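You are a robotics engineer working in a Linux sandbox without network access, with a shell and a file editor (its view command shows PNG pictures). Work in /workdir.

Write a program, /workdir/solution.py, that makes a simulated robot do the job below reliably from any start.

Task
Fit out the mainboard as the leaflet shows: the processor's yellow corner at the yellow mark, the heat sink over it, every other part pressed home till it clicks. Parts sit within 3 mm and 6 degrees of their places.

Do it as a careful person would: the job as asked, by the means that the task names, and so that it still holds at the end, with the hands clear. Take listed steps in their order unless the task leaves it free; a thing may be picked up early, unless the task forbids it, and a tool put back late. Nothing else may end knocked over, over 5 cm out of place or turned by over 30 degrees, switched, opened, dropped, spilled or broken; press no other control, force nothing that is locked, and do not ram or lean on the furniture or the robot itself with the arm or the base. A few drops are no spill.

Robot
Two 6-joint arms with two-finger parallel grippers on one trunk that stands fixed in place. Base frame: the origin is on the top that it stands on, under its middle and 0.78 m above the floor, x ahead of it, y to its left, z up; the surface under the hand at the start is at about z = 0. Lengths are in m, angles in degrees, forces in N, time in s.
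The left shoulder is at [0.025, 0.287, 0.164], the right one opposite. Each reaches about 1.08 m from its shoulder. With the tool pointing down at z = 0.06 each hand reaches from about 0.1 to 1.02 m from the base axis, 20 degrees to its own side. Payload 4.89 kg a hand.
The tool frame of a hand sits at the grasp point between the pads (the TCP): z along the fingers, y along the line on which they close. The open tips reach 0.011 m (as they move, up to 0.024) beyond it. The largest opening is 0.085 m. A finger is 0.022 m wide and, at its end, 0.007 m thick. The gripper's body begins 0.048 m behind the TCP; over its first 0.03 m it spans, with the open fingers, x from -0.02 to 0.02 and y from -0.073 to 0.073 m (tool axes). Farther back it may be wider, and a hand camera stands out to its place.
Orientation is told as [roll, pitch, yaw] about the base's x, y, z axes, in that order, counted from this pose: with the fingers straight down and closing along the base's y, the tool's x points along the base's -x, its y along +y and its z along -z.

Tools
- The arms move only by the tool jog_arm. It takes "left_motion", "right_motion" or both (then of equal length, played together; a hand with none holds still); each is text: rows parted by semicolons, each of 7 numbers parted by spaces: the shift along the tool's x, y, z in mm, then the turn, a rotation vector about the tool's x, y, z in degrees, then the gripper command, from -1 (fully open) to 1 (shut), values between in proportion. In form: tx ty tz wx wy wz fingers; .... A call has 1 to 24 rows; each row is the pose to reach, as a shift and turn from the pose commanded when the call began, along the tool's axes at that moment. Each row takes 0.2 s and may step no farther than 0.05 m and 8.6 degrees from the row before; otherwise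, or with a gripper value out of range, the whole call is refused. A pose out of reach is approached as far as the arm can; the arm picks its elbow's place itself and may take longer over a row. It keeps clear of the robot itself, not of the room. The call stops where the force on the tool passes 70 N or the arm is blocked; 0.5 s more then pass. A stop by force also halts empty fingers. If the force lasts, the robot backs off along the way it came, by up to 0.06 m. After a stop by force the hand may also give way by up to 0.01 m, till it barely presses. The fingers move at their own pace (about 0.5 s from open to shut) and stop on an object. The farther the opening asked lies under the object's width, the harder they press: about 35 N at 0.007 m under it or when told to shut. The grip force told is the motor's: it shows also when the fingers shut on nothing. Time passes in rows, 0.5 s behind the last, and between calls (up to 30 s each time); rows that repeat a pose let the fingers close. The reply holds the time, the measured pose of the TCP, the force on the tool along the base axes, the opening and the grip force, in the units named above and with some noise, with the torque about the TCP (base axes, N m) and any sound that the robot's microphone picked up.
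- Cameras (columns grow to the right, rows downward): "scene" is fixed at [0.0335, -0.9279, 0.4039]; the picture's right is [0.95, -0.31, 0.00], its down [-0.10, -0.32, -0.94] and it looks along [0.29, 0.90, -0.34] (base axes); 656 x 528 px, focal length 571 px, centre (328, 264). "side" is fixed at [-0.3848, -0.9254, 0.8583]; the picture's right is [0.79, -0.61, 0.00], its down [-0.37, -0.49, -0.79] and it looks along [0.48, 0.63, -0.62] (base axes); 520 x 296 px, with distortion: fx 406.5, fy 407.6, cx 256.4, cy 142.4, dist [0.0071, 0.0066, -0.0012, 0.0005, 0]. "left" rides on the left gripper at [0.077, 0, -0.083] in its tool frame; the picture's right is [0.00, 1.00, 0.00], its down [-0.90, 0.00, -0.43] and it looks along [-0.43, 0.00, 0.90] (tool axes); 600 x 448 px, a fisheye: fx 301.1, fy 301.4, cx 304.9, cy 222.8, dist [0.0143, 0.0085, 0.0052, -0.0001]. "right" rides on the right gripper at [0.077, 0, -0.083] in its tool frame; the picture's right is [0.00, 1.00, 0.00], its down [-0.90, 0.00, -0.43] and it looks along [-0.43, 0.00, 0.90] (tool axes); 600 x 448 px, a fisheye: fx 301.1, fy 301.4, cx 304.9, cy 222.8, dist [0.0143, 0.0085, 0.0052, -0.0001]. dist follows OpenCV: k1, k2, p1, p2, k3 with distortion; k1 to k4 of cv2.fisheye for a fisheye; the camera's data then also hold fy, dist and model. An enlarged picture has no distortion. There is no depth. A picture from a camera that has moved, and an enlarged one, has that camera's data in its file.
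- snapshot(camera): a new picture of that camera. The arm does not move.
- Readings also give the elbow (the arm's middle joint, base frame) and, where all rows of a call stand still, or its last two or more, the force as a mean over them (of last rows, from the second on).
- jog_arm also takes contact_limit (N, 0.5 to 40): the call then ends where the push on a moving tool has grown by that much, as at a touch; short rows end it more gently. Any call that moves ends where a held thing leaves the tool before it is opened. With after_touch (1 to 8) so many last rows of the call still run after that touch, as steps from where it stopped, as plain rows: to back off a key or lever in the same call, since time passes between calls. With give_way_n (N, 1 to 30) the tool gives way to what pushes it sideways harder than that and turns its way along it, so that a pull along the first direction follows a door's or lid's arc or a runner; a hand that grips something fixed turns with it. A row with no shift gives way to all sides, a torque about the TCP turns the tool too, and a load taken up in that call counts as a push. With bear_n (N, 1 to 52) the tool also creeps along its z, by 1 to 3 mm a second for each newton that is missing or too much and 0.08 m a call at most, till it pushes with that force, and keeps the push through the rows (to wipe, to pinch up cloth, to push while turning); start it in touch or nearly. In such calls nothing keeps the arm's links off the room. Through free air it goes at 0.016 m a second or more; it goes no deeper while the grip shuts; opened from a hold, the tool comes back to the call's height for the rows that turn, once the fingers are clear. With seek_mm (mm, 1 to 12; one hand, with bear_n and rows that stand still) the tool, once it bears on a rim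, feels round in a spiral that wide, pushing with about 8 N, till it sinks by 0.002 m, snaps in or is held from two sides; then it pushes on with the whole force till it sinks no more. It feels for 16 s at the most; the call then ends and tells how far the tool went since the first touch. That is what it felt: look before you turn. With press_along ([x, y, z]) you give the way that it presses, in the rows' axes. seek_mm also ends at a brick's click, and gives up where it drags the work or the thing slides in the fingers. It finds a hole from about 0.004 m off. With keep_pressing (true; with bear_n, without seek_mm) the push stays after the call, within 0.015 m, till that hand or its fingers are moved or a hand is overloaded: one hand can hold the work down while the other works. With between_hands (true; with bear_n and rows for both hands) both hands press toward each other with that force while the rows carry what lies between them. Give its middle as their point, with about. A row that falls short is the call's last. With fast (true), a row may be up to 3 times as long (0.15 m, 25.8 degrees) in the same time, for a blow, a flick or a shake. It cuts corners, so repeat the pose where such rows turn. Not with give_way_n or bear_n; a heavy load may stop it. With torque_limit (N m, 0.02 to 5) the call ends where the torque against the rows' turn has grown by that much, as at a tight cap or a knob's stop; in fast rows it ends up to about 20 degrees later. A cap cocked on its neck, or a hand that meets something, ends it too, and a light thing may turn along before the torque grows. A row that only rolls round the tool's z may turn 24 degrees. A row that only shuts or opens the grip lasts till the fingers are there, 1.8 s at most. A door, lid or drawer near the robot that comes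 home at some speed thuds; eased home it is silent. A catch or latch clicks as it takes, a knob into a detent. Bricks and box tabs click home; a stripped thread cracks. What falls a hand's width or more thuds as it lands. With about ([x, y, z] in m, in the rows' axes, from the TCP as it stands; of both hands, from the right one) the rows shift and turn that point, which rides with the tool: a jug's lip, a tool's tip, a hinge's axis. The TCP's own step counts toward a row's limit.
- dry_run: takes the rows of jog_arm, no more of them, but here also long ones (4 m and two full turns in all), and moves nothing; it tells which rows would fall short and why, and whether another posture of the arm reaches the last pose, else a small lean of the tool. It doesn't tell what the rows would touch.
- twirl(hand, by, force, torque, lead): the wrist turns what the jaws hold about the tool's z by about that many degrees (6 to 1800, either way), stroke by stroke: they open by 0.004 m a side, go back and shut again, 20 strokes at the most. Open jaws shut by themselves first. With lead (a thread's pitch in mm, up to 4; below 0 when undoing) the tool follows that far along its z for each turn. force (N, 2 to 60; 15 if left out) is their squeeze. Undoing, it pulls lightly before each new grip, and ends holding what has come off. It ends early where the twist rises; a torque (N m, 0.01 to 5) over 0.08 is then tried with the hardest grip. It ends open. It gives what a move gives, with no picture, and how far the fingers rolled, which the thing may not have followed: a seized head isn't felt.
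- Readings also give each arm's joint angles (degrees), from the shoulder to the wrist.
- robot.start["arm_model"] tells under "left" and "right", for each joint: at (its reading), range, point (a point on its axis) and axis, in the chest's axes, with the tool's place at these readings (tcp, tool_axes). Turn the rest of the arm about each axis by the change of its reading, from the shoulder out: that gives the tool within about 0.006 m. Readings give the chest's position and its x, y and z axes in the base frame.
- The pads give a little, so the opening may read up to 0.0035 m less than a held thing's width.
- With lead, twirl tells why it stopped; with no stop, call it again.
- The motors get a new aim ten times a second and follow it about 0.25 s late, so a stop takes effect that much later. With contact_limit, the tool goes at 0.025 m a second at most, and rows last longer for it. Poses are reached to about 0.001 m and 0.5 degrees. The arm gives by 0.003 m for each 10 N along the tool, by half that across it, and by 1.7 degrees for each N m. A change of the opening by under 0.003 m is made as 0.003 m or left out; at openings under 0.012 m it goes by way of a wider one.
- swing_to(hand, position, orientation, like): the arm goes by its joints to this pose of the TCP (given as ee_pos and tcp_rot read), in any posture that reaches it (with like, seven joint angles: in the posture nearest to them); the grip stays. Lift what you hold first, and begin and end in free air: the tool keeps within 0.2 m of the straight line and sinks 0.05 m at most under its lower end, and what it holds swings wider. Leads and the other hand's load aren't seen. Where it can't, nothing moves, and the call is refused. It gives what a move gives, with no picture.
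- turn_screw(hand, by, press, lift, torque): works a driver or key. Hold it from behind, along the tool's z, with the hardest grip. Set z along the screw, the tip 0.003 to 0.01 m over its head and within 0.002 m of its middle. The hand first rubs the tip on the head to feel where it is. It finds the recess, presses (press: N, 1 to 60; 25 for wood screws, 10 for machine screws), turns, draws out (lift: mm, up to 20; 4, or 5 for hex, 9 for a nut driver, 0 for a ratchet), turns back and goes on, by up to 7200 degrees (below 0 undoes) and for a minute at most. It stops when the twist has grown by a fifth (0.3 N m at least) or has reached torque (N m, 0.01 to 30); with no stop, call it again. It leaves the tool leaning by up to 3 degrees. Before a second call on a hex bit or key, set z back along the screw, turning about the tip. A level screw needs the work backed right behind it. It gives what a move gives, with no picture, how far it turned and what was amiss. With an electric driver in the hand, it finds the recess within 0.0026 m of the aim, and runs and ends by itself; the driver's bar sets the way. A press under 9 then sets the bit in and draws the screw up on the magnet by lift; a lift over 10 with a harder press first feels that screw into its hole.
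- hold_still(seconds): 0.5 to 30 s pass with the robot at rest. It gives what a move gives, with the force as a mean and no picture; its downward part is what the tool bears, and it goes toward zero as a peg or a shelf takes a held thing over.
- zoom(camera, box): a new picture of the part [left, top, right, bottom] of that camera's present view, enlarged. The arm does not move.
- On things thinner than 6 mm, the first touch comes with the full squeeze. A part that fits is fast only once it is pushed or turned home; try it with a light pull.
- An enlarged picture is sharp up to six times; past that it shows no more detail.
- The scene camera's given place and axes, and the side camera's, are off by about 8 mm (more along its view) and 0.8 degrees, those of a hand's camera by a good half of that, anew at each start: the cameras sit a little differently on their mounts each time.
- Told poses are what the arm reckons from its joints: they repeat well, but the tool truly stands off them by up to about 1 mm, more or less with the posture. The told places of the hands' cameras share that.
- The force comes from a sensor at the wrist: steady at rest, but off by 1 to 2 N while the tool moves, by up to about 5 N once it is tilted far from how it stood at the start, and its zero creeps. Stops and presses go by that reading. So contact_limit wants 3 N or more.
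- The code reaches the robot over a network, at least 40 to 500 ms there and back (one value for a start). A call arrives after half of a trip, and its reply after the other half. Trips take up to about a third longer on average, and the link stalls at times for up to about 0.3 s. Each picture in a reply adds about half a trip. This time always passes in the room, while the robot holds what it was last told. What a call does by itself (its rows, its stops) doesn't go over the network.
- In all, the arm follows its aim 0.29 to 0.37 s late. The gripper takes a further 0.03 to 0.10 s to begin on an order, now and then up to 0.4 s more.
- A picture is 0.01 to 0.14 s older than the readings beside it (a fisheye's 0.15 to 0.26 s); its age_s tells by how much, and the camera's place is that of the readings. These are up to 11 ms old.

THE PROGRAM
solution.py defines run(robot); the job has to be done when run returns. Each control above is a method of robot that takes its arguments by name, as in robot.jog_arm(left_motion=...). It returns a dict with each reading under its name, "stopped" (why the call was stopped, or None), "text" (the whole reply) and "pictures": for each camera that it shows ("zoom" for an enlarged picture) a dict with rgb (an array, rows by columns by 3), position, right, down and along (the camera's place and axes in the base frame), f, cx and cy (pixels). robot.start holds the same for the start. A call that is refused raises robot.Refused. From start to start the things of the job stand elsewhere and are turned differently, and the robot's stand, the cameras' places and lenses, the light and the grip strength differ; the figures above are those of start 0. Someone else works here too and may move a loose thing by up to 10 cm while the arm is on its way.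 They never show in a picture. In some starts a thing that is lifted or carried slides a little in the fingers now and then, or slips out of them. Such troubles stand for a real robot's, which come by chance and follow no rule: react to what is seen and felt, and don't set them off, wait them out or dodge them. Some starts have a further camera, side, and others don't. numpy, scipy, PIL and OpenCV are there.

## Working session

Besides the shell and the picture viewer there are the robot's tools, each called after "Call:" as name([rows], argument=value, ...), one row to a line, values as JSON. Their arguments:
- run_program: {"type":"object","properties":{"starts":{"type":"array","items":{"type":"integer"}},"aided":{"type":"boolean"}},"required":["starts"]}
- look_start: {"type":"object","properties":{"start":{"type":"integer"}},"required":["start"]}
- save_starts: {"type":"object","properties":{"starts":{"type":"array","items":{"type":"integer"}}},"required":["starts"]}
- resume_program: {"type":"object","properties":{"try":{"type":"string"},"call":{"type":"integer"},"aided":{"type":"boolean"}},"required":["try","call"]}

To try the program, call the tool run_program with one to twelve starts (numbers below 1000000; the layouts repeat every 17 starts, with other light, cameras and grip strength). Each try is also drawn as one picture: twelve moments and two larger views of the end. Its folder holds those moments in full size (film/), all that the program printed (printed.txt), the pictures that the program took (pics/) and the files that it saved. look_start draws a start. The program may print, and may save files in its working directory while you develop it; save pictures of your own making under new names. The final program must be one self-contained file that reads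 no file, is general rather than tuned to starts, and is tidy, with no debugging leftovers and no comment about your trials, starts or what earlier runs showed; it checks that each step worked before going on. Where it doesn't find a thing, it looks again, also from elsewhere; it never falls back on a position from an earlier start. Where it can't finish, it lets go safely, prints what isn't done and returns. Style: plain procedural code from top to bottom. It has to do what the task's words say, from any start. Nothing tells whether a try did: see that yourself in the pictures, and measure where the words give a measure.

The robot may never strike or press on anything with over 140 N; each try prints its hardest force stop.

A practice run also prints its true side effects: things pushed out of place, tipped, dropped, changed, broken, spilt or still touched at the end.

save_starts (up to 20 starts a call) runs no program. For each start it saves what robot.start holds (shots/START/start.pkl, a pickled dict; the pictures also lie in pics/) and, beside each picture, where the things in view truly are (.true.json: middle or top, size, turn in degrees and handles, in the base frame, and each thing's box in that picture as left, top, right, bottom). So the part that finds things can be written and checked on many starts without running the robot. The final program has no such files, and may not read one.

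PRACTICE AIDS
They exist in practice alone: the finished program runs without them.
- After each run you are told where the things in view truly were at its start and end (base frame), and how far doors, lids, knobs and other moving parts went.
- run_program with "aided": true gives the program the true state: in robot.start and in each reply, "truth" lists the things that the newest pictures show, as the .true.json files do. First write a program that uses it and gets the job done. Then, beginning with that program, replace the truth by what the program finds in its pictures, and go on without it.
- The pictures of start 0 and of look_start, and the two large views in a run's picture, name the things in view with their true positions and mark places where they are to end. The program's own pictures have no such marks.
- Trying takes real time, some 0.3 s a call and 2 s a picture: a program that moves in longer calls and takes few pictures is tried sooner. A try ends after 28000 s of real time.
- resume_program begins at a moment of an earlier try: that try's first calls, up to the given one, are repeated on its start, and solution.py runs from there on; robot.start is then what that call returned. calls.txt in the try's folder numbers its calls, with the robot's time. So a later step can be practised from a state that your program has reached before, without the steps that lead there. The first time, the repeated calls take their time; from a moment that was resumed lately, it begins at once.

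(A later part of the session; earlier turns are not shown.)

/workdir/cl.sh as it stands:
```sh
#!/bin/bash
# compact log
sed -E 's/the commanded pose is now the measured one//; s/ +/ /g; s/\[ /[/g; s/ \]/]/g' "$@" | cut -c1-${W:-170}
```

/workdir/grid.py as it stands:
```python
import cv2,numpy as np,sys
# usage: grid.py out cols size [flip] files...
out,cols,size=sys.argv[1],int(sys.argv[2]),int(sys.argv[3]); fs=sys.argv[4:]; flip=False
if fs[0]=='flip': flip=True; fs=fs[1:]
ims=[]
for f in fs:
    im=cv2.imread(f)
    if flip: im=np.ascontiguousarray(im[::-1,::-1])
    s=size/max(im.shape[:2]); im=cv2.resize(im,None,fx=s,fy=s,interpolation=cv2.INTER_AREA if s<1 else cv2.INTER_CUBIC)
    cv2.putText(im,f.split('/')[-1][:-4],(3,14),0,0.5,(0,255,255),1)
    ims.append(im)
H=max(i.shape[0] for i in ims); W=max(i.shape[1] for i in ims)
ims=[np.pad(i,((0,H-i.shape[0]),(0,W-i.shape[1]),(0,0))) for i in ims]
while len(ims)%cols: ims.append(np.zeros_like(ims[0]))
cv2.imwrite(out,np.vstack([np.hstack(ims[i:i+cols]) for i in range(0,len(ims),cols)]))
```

View /workdir/v/t.png

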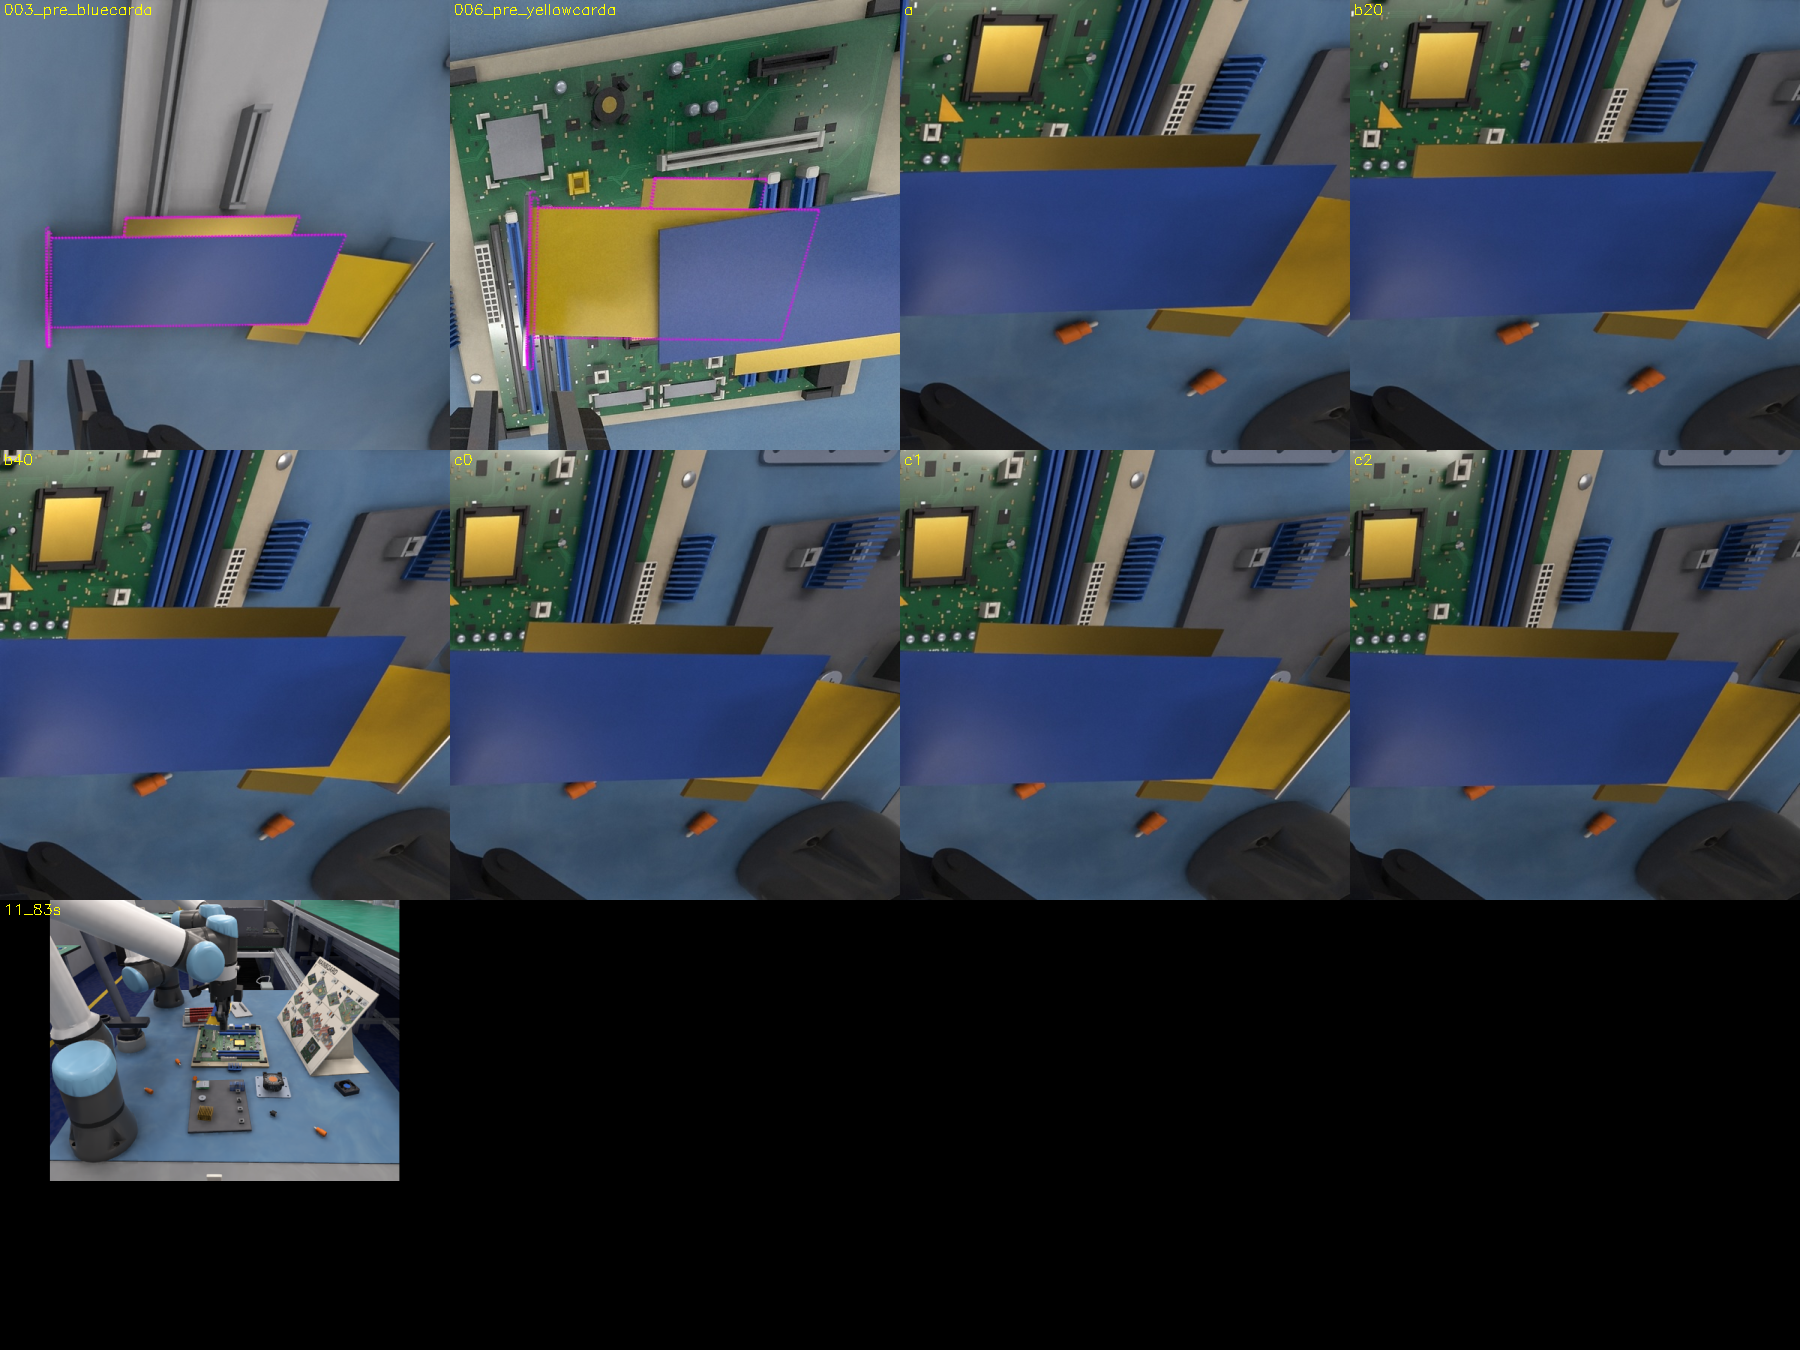

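```bash
cd /workdir; sed -n 205,262p runs/025_start16/log.txt | W=210 ./cl.sh; python3 grid.py v/t.png 4 450 $(ls runs/025_start16/*.jpg | awk -F/ '{n=substr($3,1,3)+0; if (n>=90 && n<=100) print}' | head -12)
```

```text
[854] press [391.2 -66.2 59.6] F [-2.2 1.7 29.6] w 5.3 heard: snap 
[854] pressed [391.2 -66.2 59.6] F [-2.2 1.7 29.6] w 5.3 heard: snap [0.5 -0.1 -0.5 -0.1 -0.4 -0.1]
[856] open [391.2 -66.2 59.6] F [0.3 -0.4 0.1] w 16.0 
[857] !! jog left fell short [] [390. -65. 92.] []
[864] 096_seated_stick1 moved [-0.1 -0. 0.9 -0. 0.2 0.] score 0.63 TRUE- [-1.3 0.3 -0.2] tilt 0
[864] note offset [0.41 -0.16 0.44 -0.13 -0.21 -0.11]
[864] note DONE memory stick
[872] 097_close_stick2 2 [1.44, 1.43, 1.43] at [292.5 253.8 26.] up [0. 0. 1.] x [0.99 -0.11 -0.] TRUE- [-0.5 0.2 -0.] tilt 0
[872] == PLAN memory stick 2 left (1, 0, 0) cost 0.89 to board [-5. -88. 14. 0. 0. 0.] cpu 211
[876] 098_pre_stick2 moved [0.3 0.2 0.1 -0. 0.1 0.] score 0.67 TRUE- [-0.9 -0. -0.1] tilt 0
[881] down [292.3 253.7 55.3] F [-0.1 -0.1 0.] w 14.7 
[882] shut [292.2 253.8 55.3] F [-0.3 -0.2 0.5] w 5.3 
[884] lifted [291.9 253.9 79.8] F [-0.2 -0.1 -0.9] w 5.3 
[884] note load 1.1
[890] 100_seat_board moved [0.2 0.3 -0. -0. 0. 0.] score 0.59
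[890] note slid [0.2 0. 0. 0. 0.6 0.] 0.5 291
[890] 101_hand_stick2 moved [-0.7 0. -0.2 -0. 1.4 -0.1] score 0.42 TRUE- [-1. -0.9 -3.3] tilt 0 before TRUE- [-1.7 -0.9 -3.5] tilt 0
[894] touch [389.9 -88.2 70.4] F [-0.5 -1.1 0.] w 5.3 touch [-0.8 -0.3 9.2 0.1 0.2 0.2]
[896] press [389.9 -88.1 70.5] F [-6.1 -0.2 9.5] w 5.3 
[896] light [389.9 -88.1 70.5] F [-6.1 -0.2 9.5] w 5.3 [-0.8 -0.2 9.3 0.1 0.2 0.2]
[913] press [387.8 -88.2 67.8] F [9.4 3.7 8.3] w 5.7 
[913] sought [387.8 -88.2 67.8] F [9.4 3.7 8.3] w 5.7 [-1.6 -0.3 6.6 0. -1.4 0.8]
[913] TEXT: left joints allow a turn about the tool's z of: [220.0, -130.0] | the left tool went since the first touch: [-0.002, -0.0003, -0.0029]
[914] note put failed doesn't go in
[916] 102_seat_board moved [-0.7 0. -0.1 -0. 0. 0.] score 0.51
[916] note slid [-0.1 -0. -0.2 -0. 0.3 -0.1] 0.56 291
[916] 103_hand_stick2 moved [-0.1 0. 0. -0. 0.6 0.] score 0.46 TRUE- [-0. 0.3 -3.3] tilt 3 before TRUE- [-0.1 0.3 -3.3] tilt 3
[920] touch [389. -88.2 70.3] F [-2.4 0.2 -0.1] w 5.3 touch [-1. -0.4 9.2 -0. 0.4 -0.3]
[922] press [388.4 -88.1 69.5] F [-5.4 -0.1 8.] w 5.3 
[922] light [388.4 -88.1 69.5] F [-5.4 -0.1 8.] w 5.3 [-1.3 -0.5 8.4 -0.2 0.1 -0.3]
[939] press [386.8 -87. 67.8] F [4.7 0.7 10.9] w 6.1 
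[939] sought [386.8 -87. 67.8] F [4.7 0.7 10.9] w 6.1 [-2.1 0. 6.7 -1. -0.9 2.5]
[939] TEXT: left joints allow a turn about the tool's z of: [220.0, -120.0] | the left tool went since the first touch: [-0.0016, 0.001, -0.0017]
[940] !! jog left fell short [] [386. -87. 81.] []
[940] note put failed doesn't go in
[940] note setting down rack [292.08 254.32 8.2]
[945] !! jog left fell short [] [285. 252. 81.] []
[948] open [285.2 252.3 71.2] F [0.1 0.1 0.] w 16.0 
[949] note TROUBLE memory stick 2 doesn't go in
[955] 104_close_stick2 2 [1.26, 1.25, 1.25] at [289.5 270.9 17.8] up [0.09 0.99 0.06] x [1. -0.09 -0.03] TRUE- [-0.5 0.1 0.2] tilt 86
[955] note HAND OVER right (2, 180, 0) [330. 0. 130. -45. 0. 0.] 4
[983] 105_pre_stick2 moved [-0.8 0. -0.1 -0. -0.2 -0.4] score 0.64 TRUE- [0.3 0.1 0.3] tilt 86
[987] down [238. 274.2 40.2] F [0.6 0.6 0.2] w 46.0 
[989] shut [238.6 276.1 44.4] F [0.5 4.4 9.] w 22.9 
[1014] 106_close_stick3 2 [1.67, 1.67, 1.67] at [289.4 226.2 26.1] up [0. -0. 1.] x [1. -0.1 -0.] TRUE- [-0.4 -0.2 -0.1] tilt 0
[1014] == PLAN memory stick 3 left (1, 0, 0) cost 0.89 to board [-5. -88. 14. 0. 0. 0.] cpu 223
[1022] 107_pre_stick3 moved [0.1 0. 0. 0. 0.1 -0.] score 0.68 TRUE- [-0.5 -0.2 -0.1] tilt 0
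[1026] down [289.1 226.3 53.8] F [-0.2 -0.3 0.] w 15.5 
[1028] shut [289.1 226.3 53.8] F [-0.2 -0.3 0.2] w 5.3 
[1030] lifted [289.5 226.3 78.6] F [-0.1 0.2 -1.] w 5.3 
[1030] note load 1.3
[1035] 109_seat_board moved [-0.1 -0.3 -0. -0. 0. 0.] score 0.25
[1035] note slid [0.1 -0. -0.2 -0. 0.2 -0.] 0.68 276
[1035] 110_hand_stick3 moved [-0.3 -0. 0.1 0. 0.4 0.1] score 0.49 TRUE- [-1.3 -0.1 -0.5] tilt 0 before TRUE- [-1.7 -0.1 -0.4] tilt 0
[1039] touch [390.2 -87.7 72.9] F [0.2 -0.1 0.5] w 5.3 touch [-0.2 -0.2 13.5 -0.2 0.1 0.2]
[1041] press [390.3 -87.8 72.9] F [-1.1 1.1 7.] w 5.3 
[1041] light [390.3 -87.8 72.9] F [-1.1 1.1 7.] w 5.3 [-0.1 -0.3 13.5 -0.2 0.1 0.2]
[1051] press [391.2 -86.5 64.] F [0.6 0.3 1.8] w 5.3 stopped in row 5 (left hand): it sank and bears again, or is held from two sides; 
```

View /workdir/v/t.png

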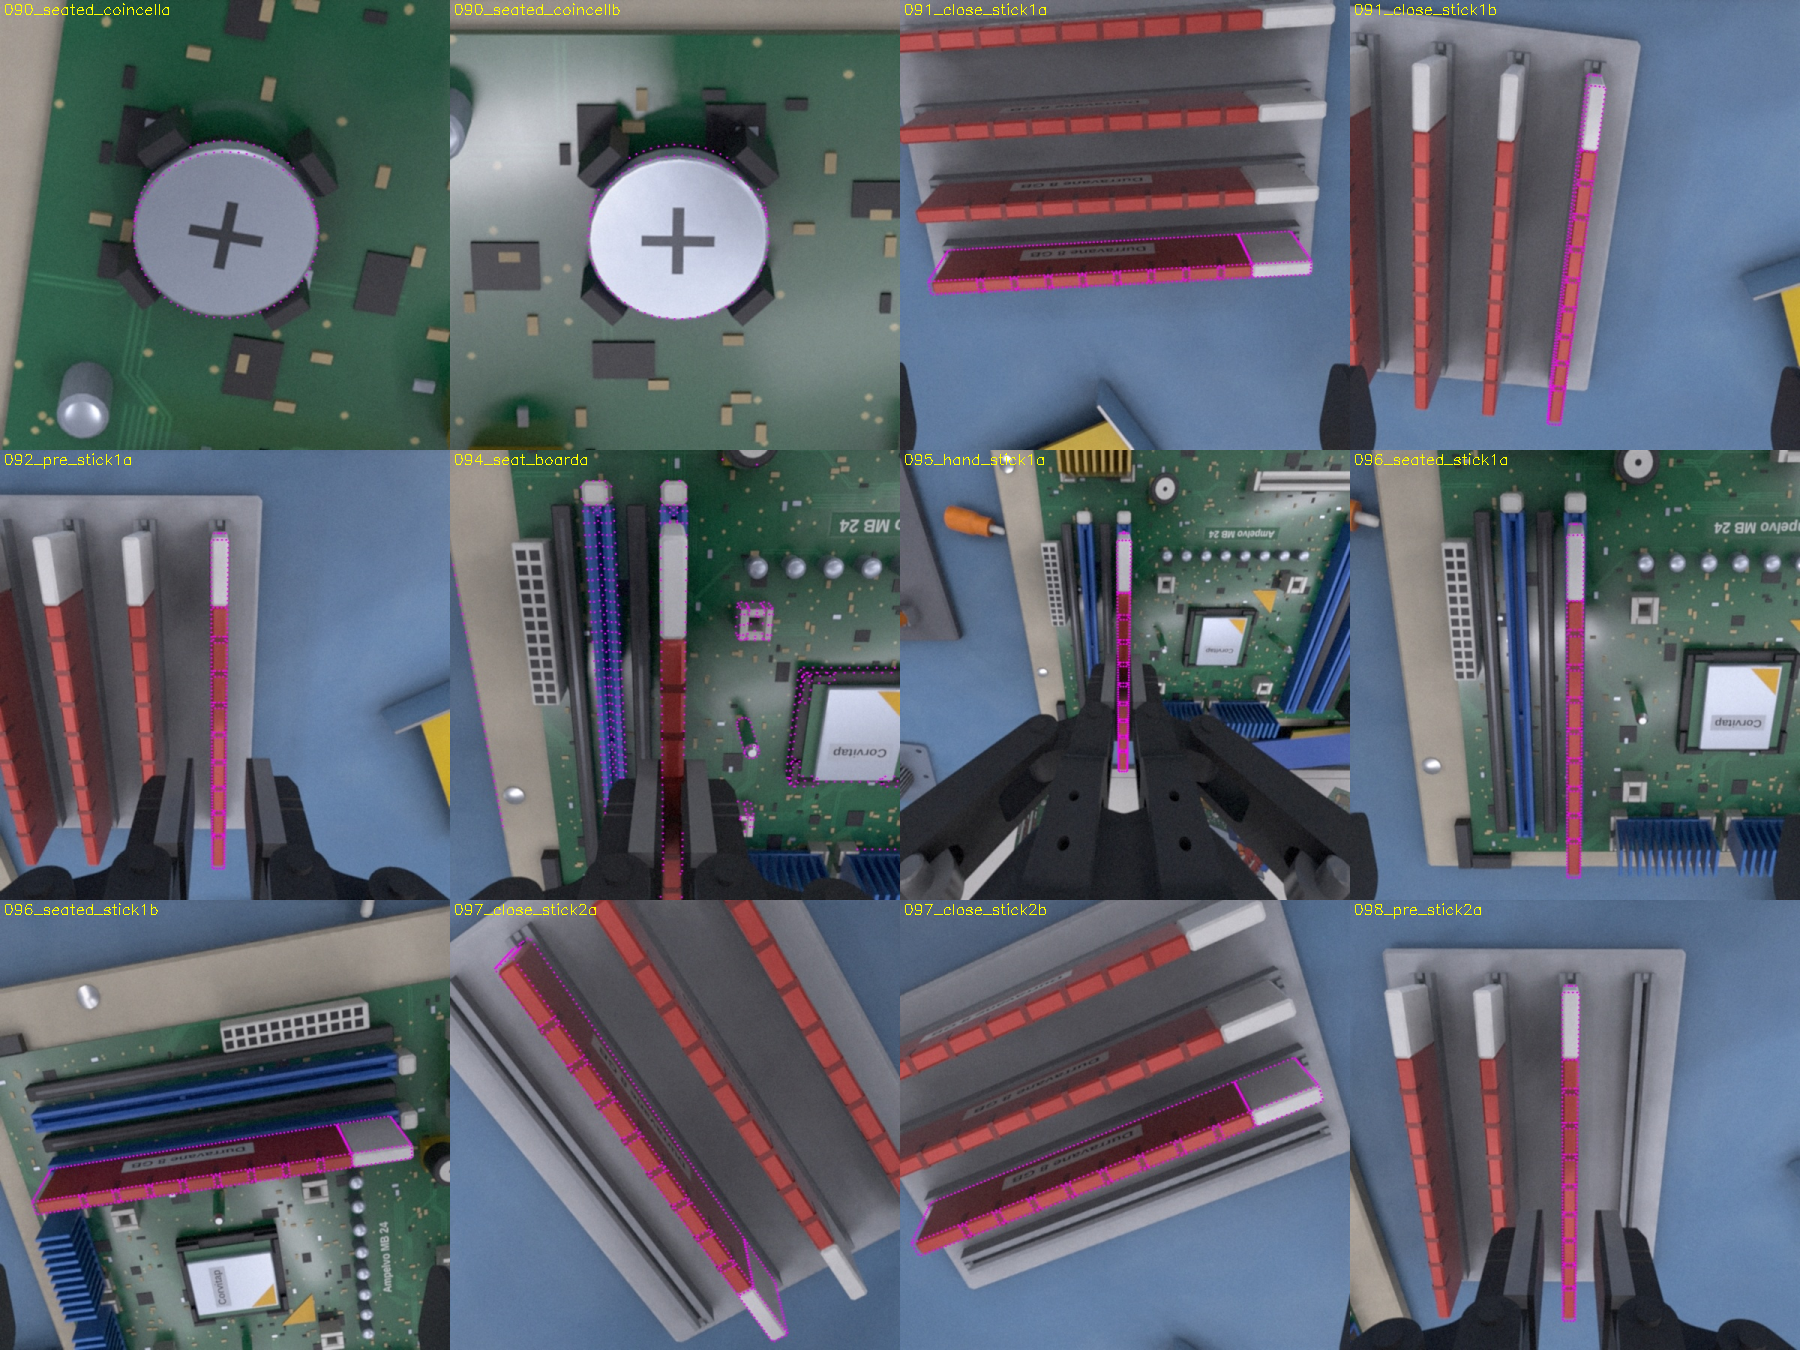

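```bash
cd /workdir && wc -l src/*.py && cat src/a_geom.py src/b_fit.py
```

```text
   137 src/a_geom.py
   128 src/b_fit.py
   240 src/c_arm.py
   151 src/d_things.py
   142 src/e_move.py
   105 src/f_look.py
   274 src/g_plan.py
   115 src/h_calib.py
   342 src/h_find.py
   364 src/i_handle.py
   309 src/j_job.py
  2307 total
"""Fits out the mainboard as its leaflet shows.

Lengths are in mm, angles in degrees, poses are 4 x 4 matrices in the base frame.
"""
from functools import cache

import cv2
import numpy as np
from scipy.optimize import least_squares
from scipy.spatial import ConvexHull, cKDTree
from scipy.spatial.transform import Rotation

# ---------------------------------------------------------------- poses

EX, EY, EZ = np.eye(3)


def unit(v):
    v = np.asarray(v, float)
    return v / (np.linalg.norm(v, axis=-1, keepdims=True) + 1e-12)


def shift(x=0.0, y=0.0, z=0.0):
    pose = np.eye(4)
    pose[:3, 3] = x, y, z
    return pose


def turn(axis, degrees):
    pose = np.eye(4)
    pose[:3, :3] = Rotation.from_rotvec(unit(axis) * degrees, degrees=True).as_matrix()
    return pose


def frame(origin, x_axis, z_axis):
    """The pose with this z axis, and its x axis as near to the given one as can be."""
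    z = unit(z_axis)
    x = unit(x_axis - z * (z @ x_axis))
    pose = shift(*origin)
    pose[:3, :3] = np.column_stack([x, np.cross(z, x), z])
    return pose


def inverse(pose):
    back = np.eye(4)
    back[:3, :3] = pose[:3, :3].T
    back[:3, 3] = -pose[:3, :3].T @ pose[:3, 3]
    return back


def apply(pose, points):
    return np.asarray(points, float) @ pose[:3, :3].T + pose[:3, 3]


def from_step(step):
    """The pose for a shift (mm) and a rotation vector (degrees)."""
    pose = shift(*step[:3])
    pose[:3, :3] = Rotation.from_rotvec(step[3:], degrees=True).as_matrix()
    return pose


def to_step(pose):
    return np.r_[pose[:3, 3], Rotation.from_matrix(pose[:3, :3]).as_rotvec(degrees=True)]


def angle_between(a, b):
    return np.degrees(np.arccos(np.clip(unit(a) @ unit(b), -1, 1)))


def heading(v):
    return np.degrees(np.arctan2(v[1], v[0]))


def wrapped(degrees, period=360.0):
    return (degrees + period / 2) % period - period / 2


# ---------------------------------------------------------------- shapes made of convex pieces


def box(x0, x1, y0, y1, z0, z1):
    return np.array([[x, y, z] for x in (x0, x1) for y in (y0, y1) for z in (z0, z1)], float)


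def block(x, y, length, width, z0, z1):
    return box(x - length / 2, x + length / 2, y - width / 2, y + width / 2, z0, z1)


def cone(r0, r1, z0, z1, x=0.0, y=0.0, sides=24):
    a = np.arange(sides) * 2 * np.pi / sides
    return np.vstack([np.c_[x + r * np.cos(a), y + r * np.sin(a), np.full(sides, z)] for r, z in ((r0, z0), (r1, z1))])


def prism(outline, z0, z1):
    return np.array([[x, y, z] for x, y in outline for z in (z0, z1)], float)


def make_shape(pieces, spacing=1.0):
    """Lists each convex piece's planes, and points along its edges with the normals of the two faces there."""
    corners = np.vstack(pieces)
    planes, rows, first = [], [], 0
    for number, piece in enumerate(pieces):
        hull = ConvexHull(piece)
        planes.append(np.unique(hull.equations.round(5), axis=0))
        for a, neighbours in enumerate(hull.neighbors):
            for k, b in enumerate(neighbours):
                n1, n2 = hull.equations[a, :3], hull.equations[b, :3]
                if b > a and n1 @ n2 < 0.9999:
                    i, j = np.delete(hull.simplices[a], k)
                    count = max(1, round(np.linalg.norm(piece[i] - piece[j]) / spacing))
                    rows += [[first + i, first + j, (n + 0.5) / count, number, *n1, *n2] for n in range(count)]
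        first += len(piece)
    rows = np.array(rows)
    ends, share = rows[:, :2].astype(int), rows[:, 2:3]
    start, stop = corners[ends[:, 0]], corners[ends[:, 1]]
    return dict(pieces=pieces, corners=corners, planes=planes, ends=ends, share=share, piece=rows[:, 3].astype(int),
                points=start + share * (stop - start), along=unit(stop - start), n1=rows[:, 4:7], n2=rows[:, 7:10])


def entry_depth(planes, origins, rays):
    """How far along each ray it enters a convex piece; infinite where it misses."""
    slope = rays @ planes[:, :3].T
    height = origins @ planes[:, :3].T + planes[:, 3]
    t = -height / np.where(np.abs(slope) < 1e-9, 1e-9, slope)
    enter = np.where(slope < 0, t, -np.inf).max(axis=1)
    leave = np.where(slope > -1e-9, t, np.inf).min(axis=1)
    return np.where((enter < leave) & (leave > 0), enter, np.inf)


def hidden(shape, pose, points, eye):
    """Which of these points the shape hides from the eye."""
    back = inverse(pose)
    points, eye = apply(back, points), apply(back, eye)
    blocked = np.zeros(len(points), bool)
    for planes in shape["planes"]:
        blocked |= entry_depth(planes, points, eye - points) < 1
    return blocked


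# ---------------------------------------------------------------- pictures and fitting shapes to them


def project(view, points):
    q = apply(inverse(view["pose"]), points)
    flat = q[..., :2] / np.maximum(q[..., 2:], 1e-6)
    if "dist" in view:
        r = np.hypot(q[..., 0], q[..., 1])[..., None] + 1e-9
        theta = np.arctan2(r, q[..., 2:])
        flat = q[..., :2] / r * theta * np.polyval([*view["dist"][::-1], 1], theta ** 2)
    return flat * view["f"] + view["centre"]


def rays(view, pixels):
    """Directions, in the base frame, of the rays through these pixels of an enlarged picture."""
    flat = (np.asarray(pixels, float) - view["centre"]) / view["f"]
    return unit(np.concatenate([flat, np.ones(flat.shape[:-1] + (1,))], axis=-1)) @ view["pose"][:3, :3].T


def on_level(view, pixels, z):
    eye, ray = view["pose"][:3, 3], rays(view, pixels)
    return eye + ray * (z - eye[2]) / ray[..., 2:]


def in_picture(view, pixels, margin=3):
    rows, columns = view["rgb"].shape[:2]
    return (pixels >= margin).all(axis=-1) & (pixels[..., 0] < columns - margin) & (pixels[..., 1] < rows - margin)


def sample(image, pixels):
    grid = pixels.reshape(pixels.shape[0], -1, 2).astype(np.float32)
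    values = cv2.remap(image, grid, None, cv2.INTER_LINEAR, borderMode=cv2.BORDER_REPLICATE)
    return values.reshape(pixels.shape[:-1] + image.shape[2:])


def edge_image(view):
    """The picture on a scale on which edges between dark faces count too."""
    if "edges" not in view:
        view["edges"] = np.sqrt(cv2.GaussianBlur(view["rgb"].astype(np.float32), (0, 0), 0.9) + 8)
    return view["edges"]


def visible_edges(shape, pose, view):
    """Numbers of the shape's edge points that this picture shows."""
    eye = view["pose"][:3, 3]
    to_eye = unit(apply(inverse(pose), eye) - shape["points"])
    facing1, facing2 = (np.sum(shape[n] * to_eye, axis=1) for n in ("n1", "n2"))
    crease = (np.sum(shape["n1"] * shape["n2"], axis=1) < 0.8) & (facing1 > 0) & (facing2 > 0) & ("outline" not in view)
    chosen = np.flatnonzero((crease | (facing1 * facing2 < 0)) & (np.abs(np.sum(shape["along"] * to_eye, axis=1)) < 0.97))
    chosen = chosen[in_picture(view, project(view, apply(pose, shape["points"][chosen])))]
    lifted = apply(pose, shape["points"][chosen] + 0.06 * unit(shape["n1"] + shape["n2"])[chosen])
    return chosen[~(hidden(shape, pose, lifted, eye) | behind(view["covers"], lifted, eye))]


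def edges_on(shape, pose, view):
    """The edges that this picture shows on a shape, lettering and all, as a shape in the same frame."""
    image, back = edge_image(view), inverse(pose)
    pixels = np.argwhere(cv2.Canny((15 * image).astype(np.uint8), 14, 24, L2gradient=True))[::3]
    slope = np.sum((cv2.Sobel(image, -1, 1, 0) + 1j * cv2.Sobel(image, -1, 0, 1))[*pixels.T] ** 2, axis=1)
    along = np.c_[-np.sin(np.angle(slope) / 2), np.cos(np.angle(slope) / 2)]
    eye, (ways, beside) = apply(back, view["pose"][:3, 3]), (rays(view, pixels[:, ::-1] + s * along) @ pose[:3, :3] for s in (0, 1))
    depth = np.min([entry_depth(planes - [0, 0, 0, 0.7], eye, ways) for planes in shape["planes"]], axis=0)
    chosen = np.flatnonzero(depth < np.inf)
    points = eye + ways[chosen] * depth[chosen, None]
    shown = ~behind(grown(view["covers"], 1), apply(pose, points), view["pose"][:3, 3])
    chosen = chosen[shown]
    return dict(points=points[shown], along=unit(beside - ways)[chosen], n1=-ways[chosen], n2=ways[chosen], planes=[])


def match_edges(shape, pose, view, chosen, reach):
    """Looks across each edge point, as far as reach, for the picture's edge.

    Gives the normal of the plane through the eye and the edge found, and how clear that edge is (0 to 1).
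    """
    points = apply(pose, shape["points"][chosen])
    at = project(view, points)
    along = unit(project(view, points + 0.1 * shape["along"][chosen] @ pose[:3, :3].T) - at)
    across = np.c_[-along[:, 1], along[:, 0]]
    span = max(2.5, reach * view["f"] / np.median(np.linalg.norm(points - view["pose"][:3, 3], axis=1)))
    offsets = np.arange(-np.ceil(span) - 2, np.ceil(span) + 3)
    line = at[:, None] + offsets[:, None] * across[:, None]
    profile = sum(sample(edge_image(view), line + s * along[:, None]) for s in (-2, 0, 2)) / 3
    slope = np.linalg.norm(profile[:, 2:] - profile[:, :-2], axis=2) / 2
    before, middle, after = slope[:, :-2], slope[:, 1:-1], slope[:, 2:]
    clear = np.where((middle >= before) & (middle > after), middle ** 2 / (middle ** 2 + 0.2 ** 2), 0)
    best = np.argmax(clear * np.exp(-(offsets[2:-2] / span) ** 2), axis=1)
    before, middle, after, clear = (a[np.arange(len(best)), best] for a in (before, middle, after, clear))
    fraction = np.clip(np.nan_to_num((before - after) / (2 * (before - 2 * middle + after) - 1e-9)), -0.5, 0.5)
    found = at + (offsets[2:-2][best] + fraction)[:, None] * across
    return unit(np.cross(rays(view, found), rays(view, found + along))), clear


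def fit_edges(shape, pose, views, slack, reaches=(2.0, 1.2, 0.7, 0.5), axes=None):
    """Moves the shape till its edges lie on the pictures' edges.

    slack tells how far it may well be off: three shifts and three turns about the given axes (else its own).
    Gives the pose, and the share of its edges that the pictures bear out; those of a rare direction count for more.
    """
    axes = pose if axes is None else axes
    moved, score = np.zeros(6), 0.0
    stiffness = np.diag(1 / np.maximum(np.array(slack, float), 1e-3) ** 2)
    for reach in reaches:
        seen = []
        for view in views:
            chosen = visible_edges(shape, pose, view)
            if len(chosen) > 3:
                seen.append((chosen, *match_edges(shape, pose, view, chosen, reach),
                             np.tile(view["pose"][:3, 3], (len(chosen), 1))))
        if not seen:
            return pose, 0.0
        chosen, normals, clear, eyes = (np.concatenate(column) for column in zip(*seen))
        way = np.abs(shape["along"][chosen]).argmax(axis=1)
        say = 1 / (np.bincount(way)[way] + 0.15 * len(way))
        say = clear * say / say.sum()
        for _ in range(5):
            points = apply(pose, shape["points"][chosen])
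            miss = np.sum(normals * (points - eyes), axis=1)
            weight = say / (1 + (miss / (0.4 * reach)) ** 2) ** 2 * 300 * len(seen)
            local = normals @ axes[:3, :3]
            slopes = np.c_[local, np.radians(np.cross(apply(inverse(axes), points), local))]
            step = -np.linalg.solve(slopes.T @ (slopes * weight[:, None]) + stiffness,
                                    slopes.T @ (weight * miss) + stiffness @ moved)
            pose = axes @ from_step(step) @ inverse(axes) @ pose
            moved += step
        score = say @ np.exp(-(miss / (0.7 * reach)) ** 2)
    return pose, score
```

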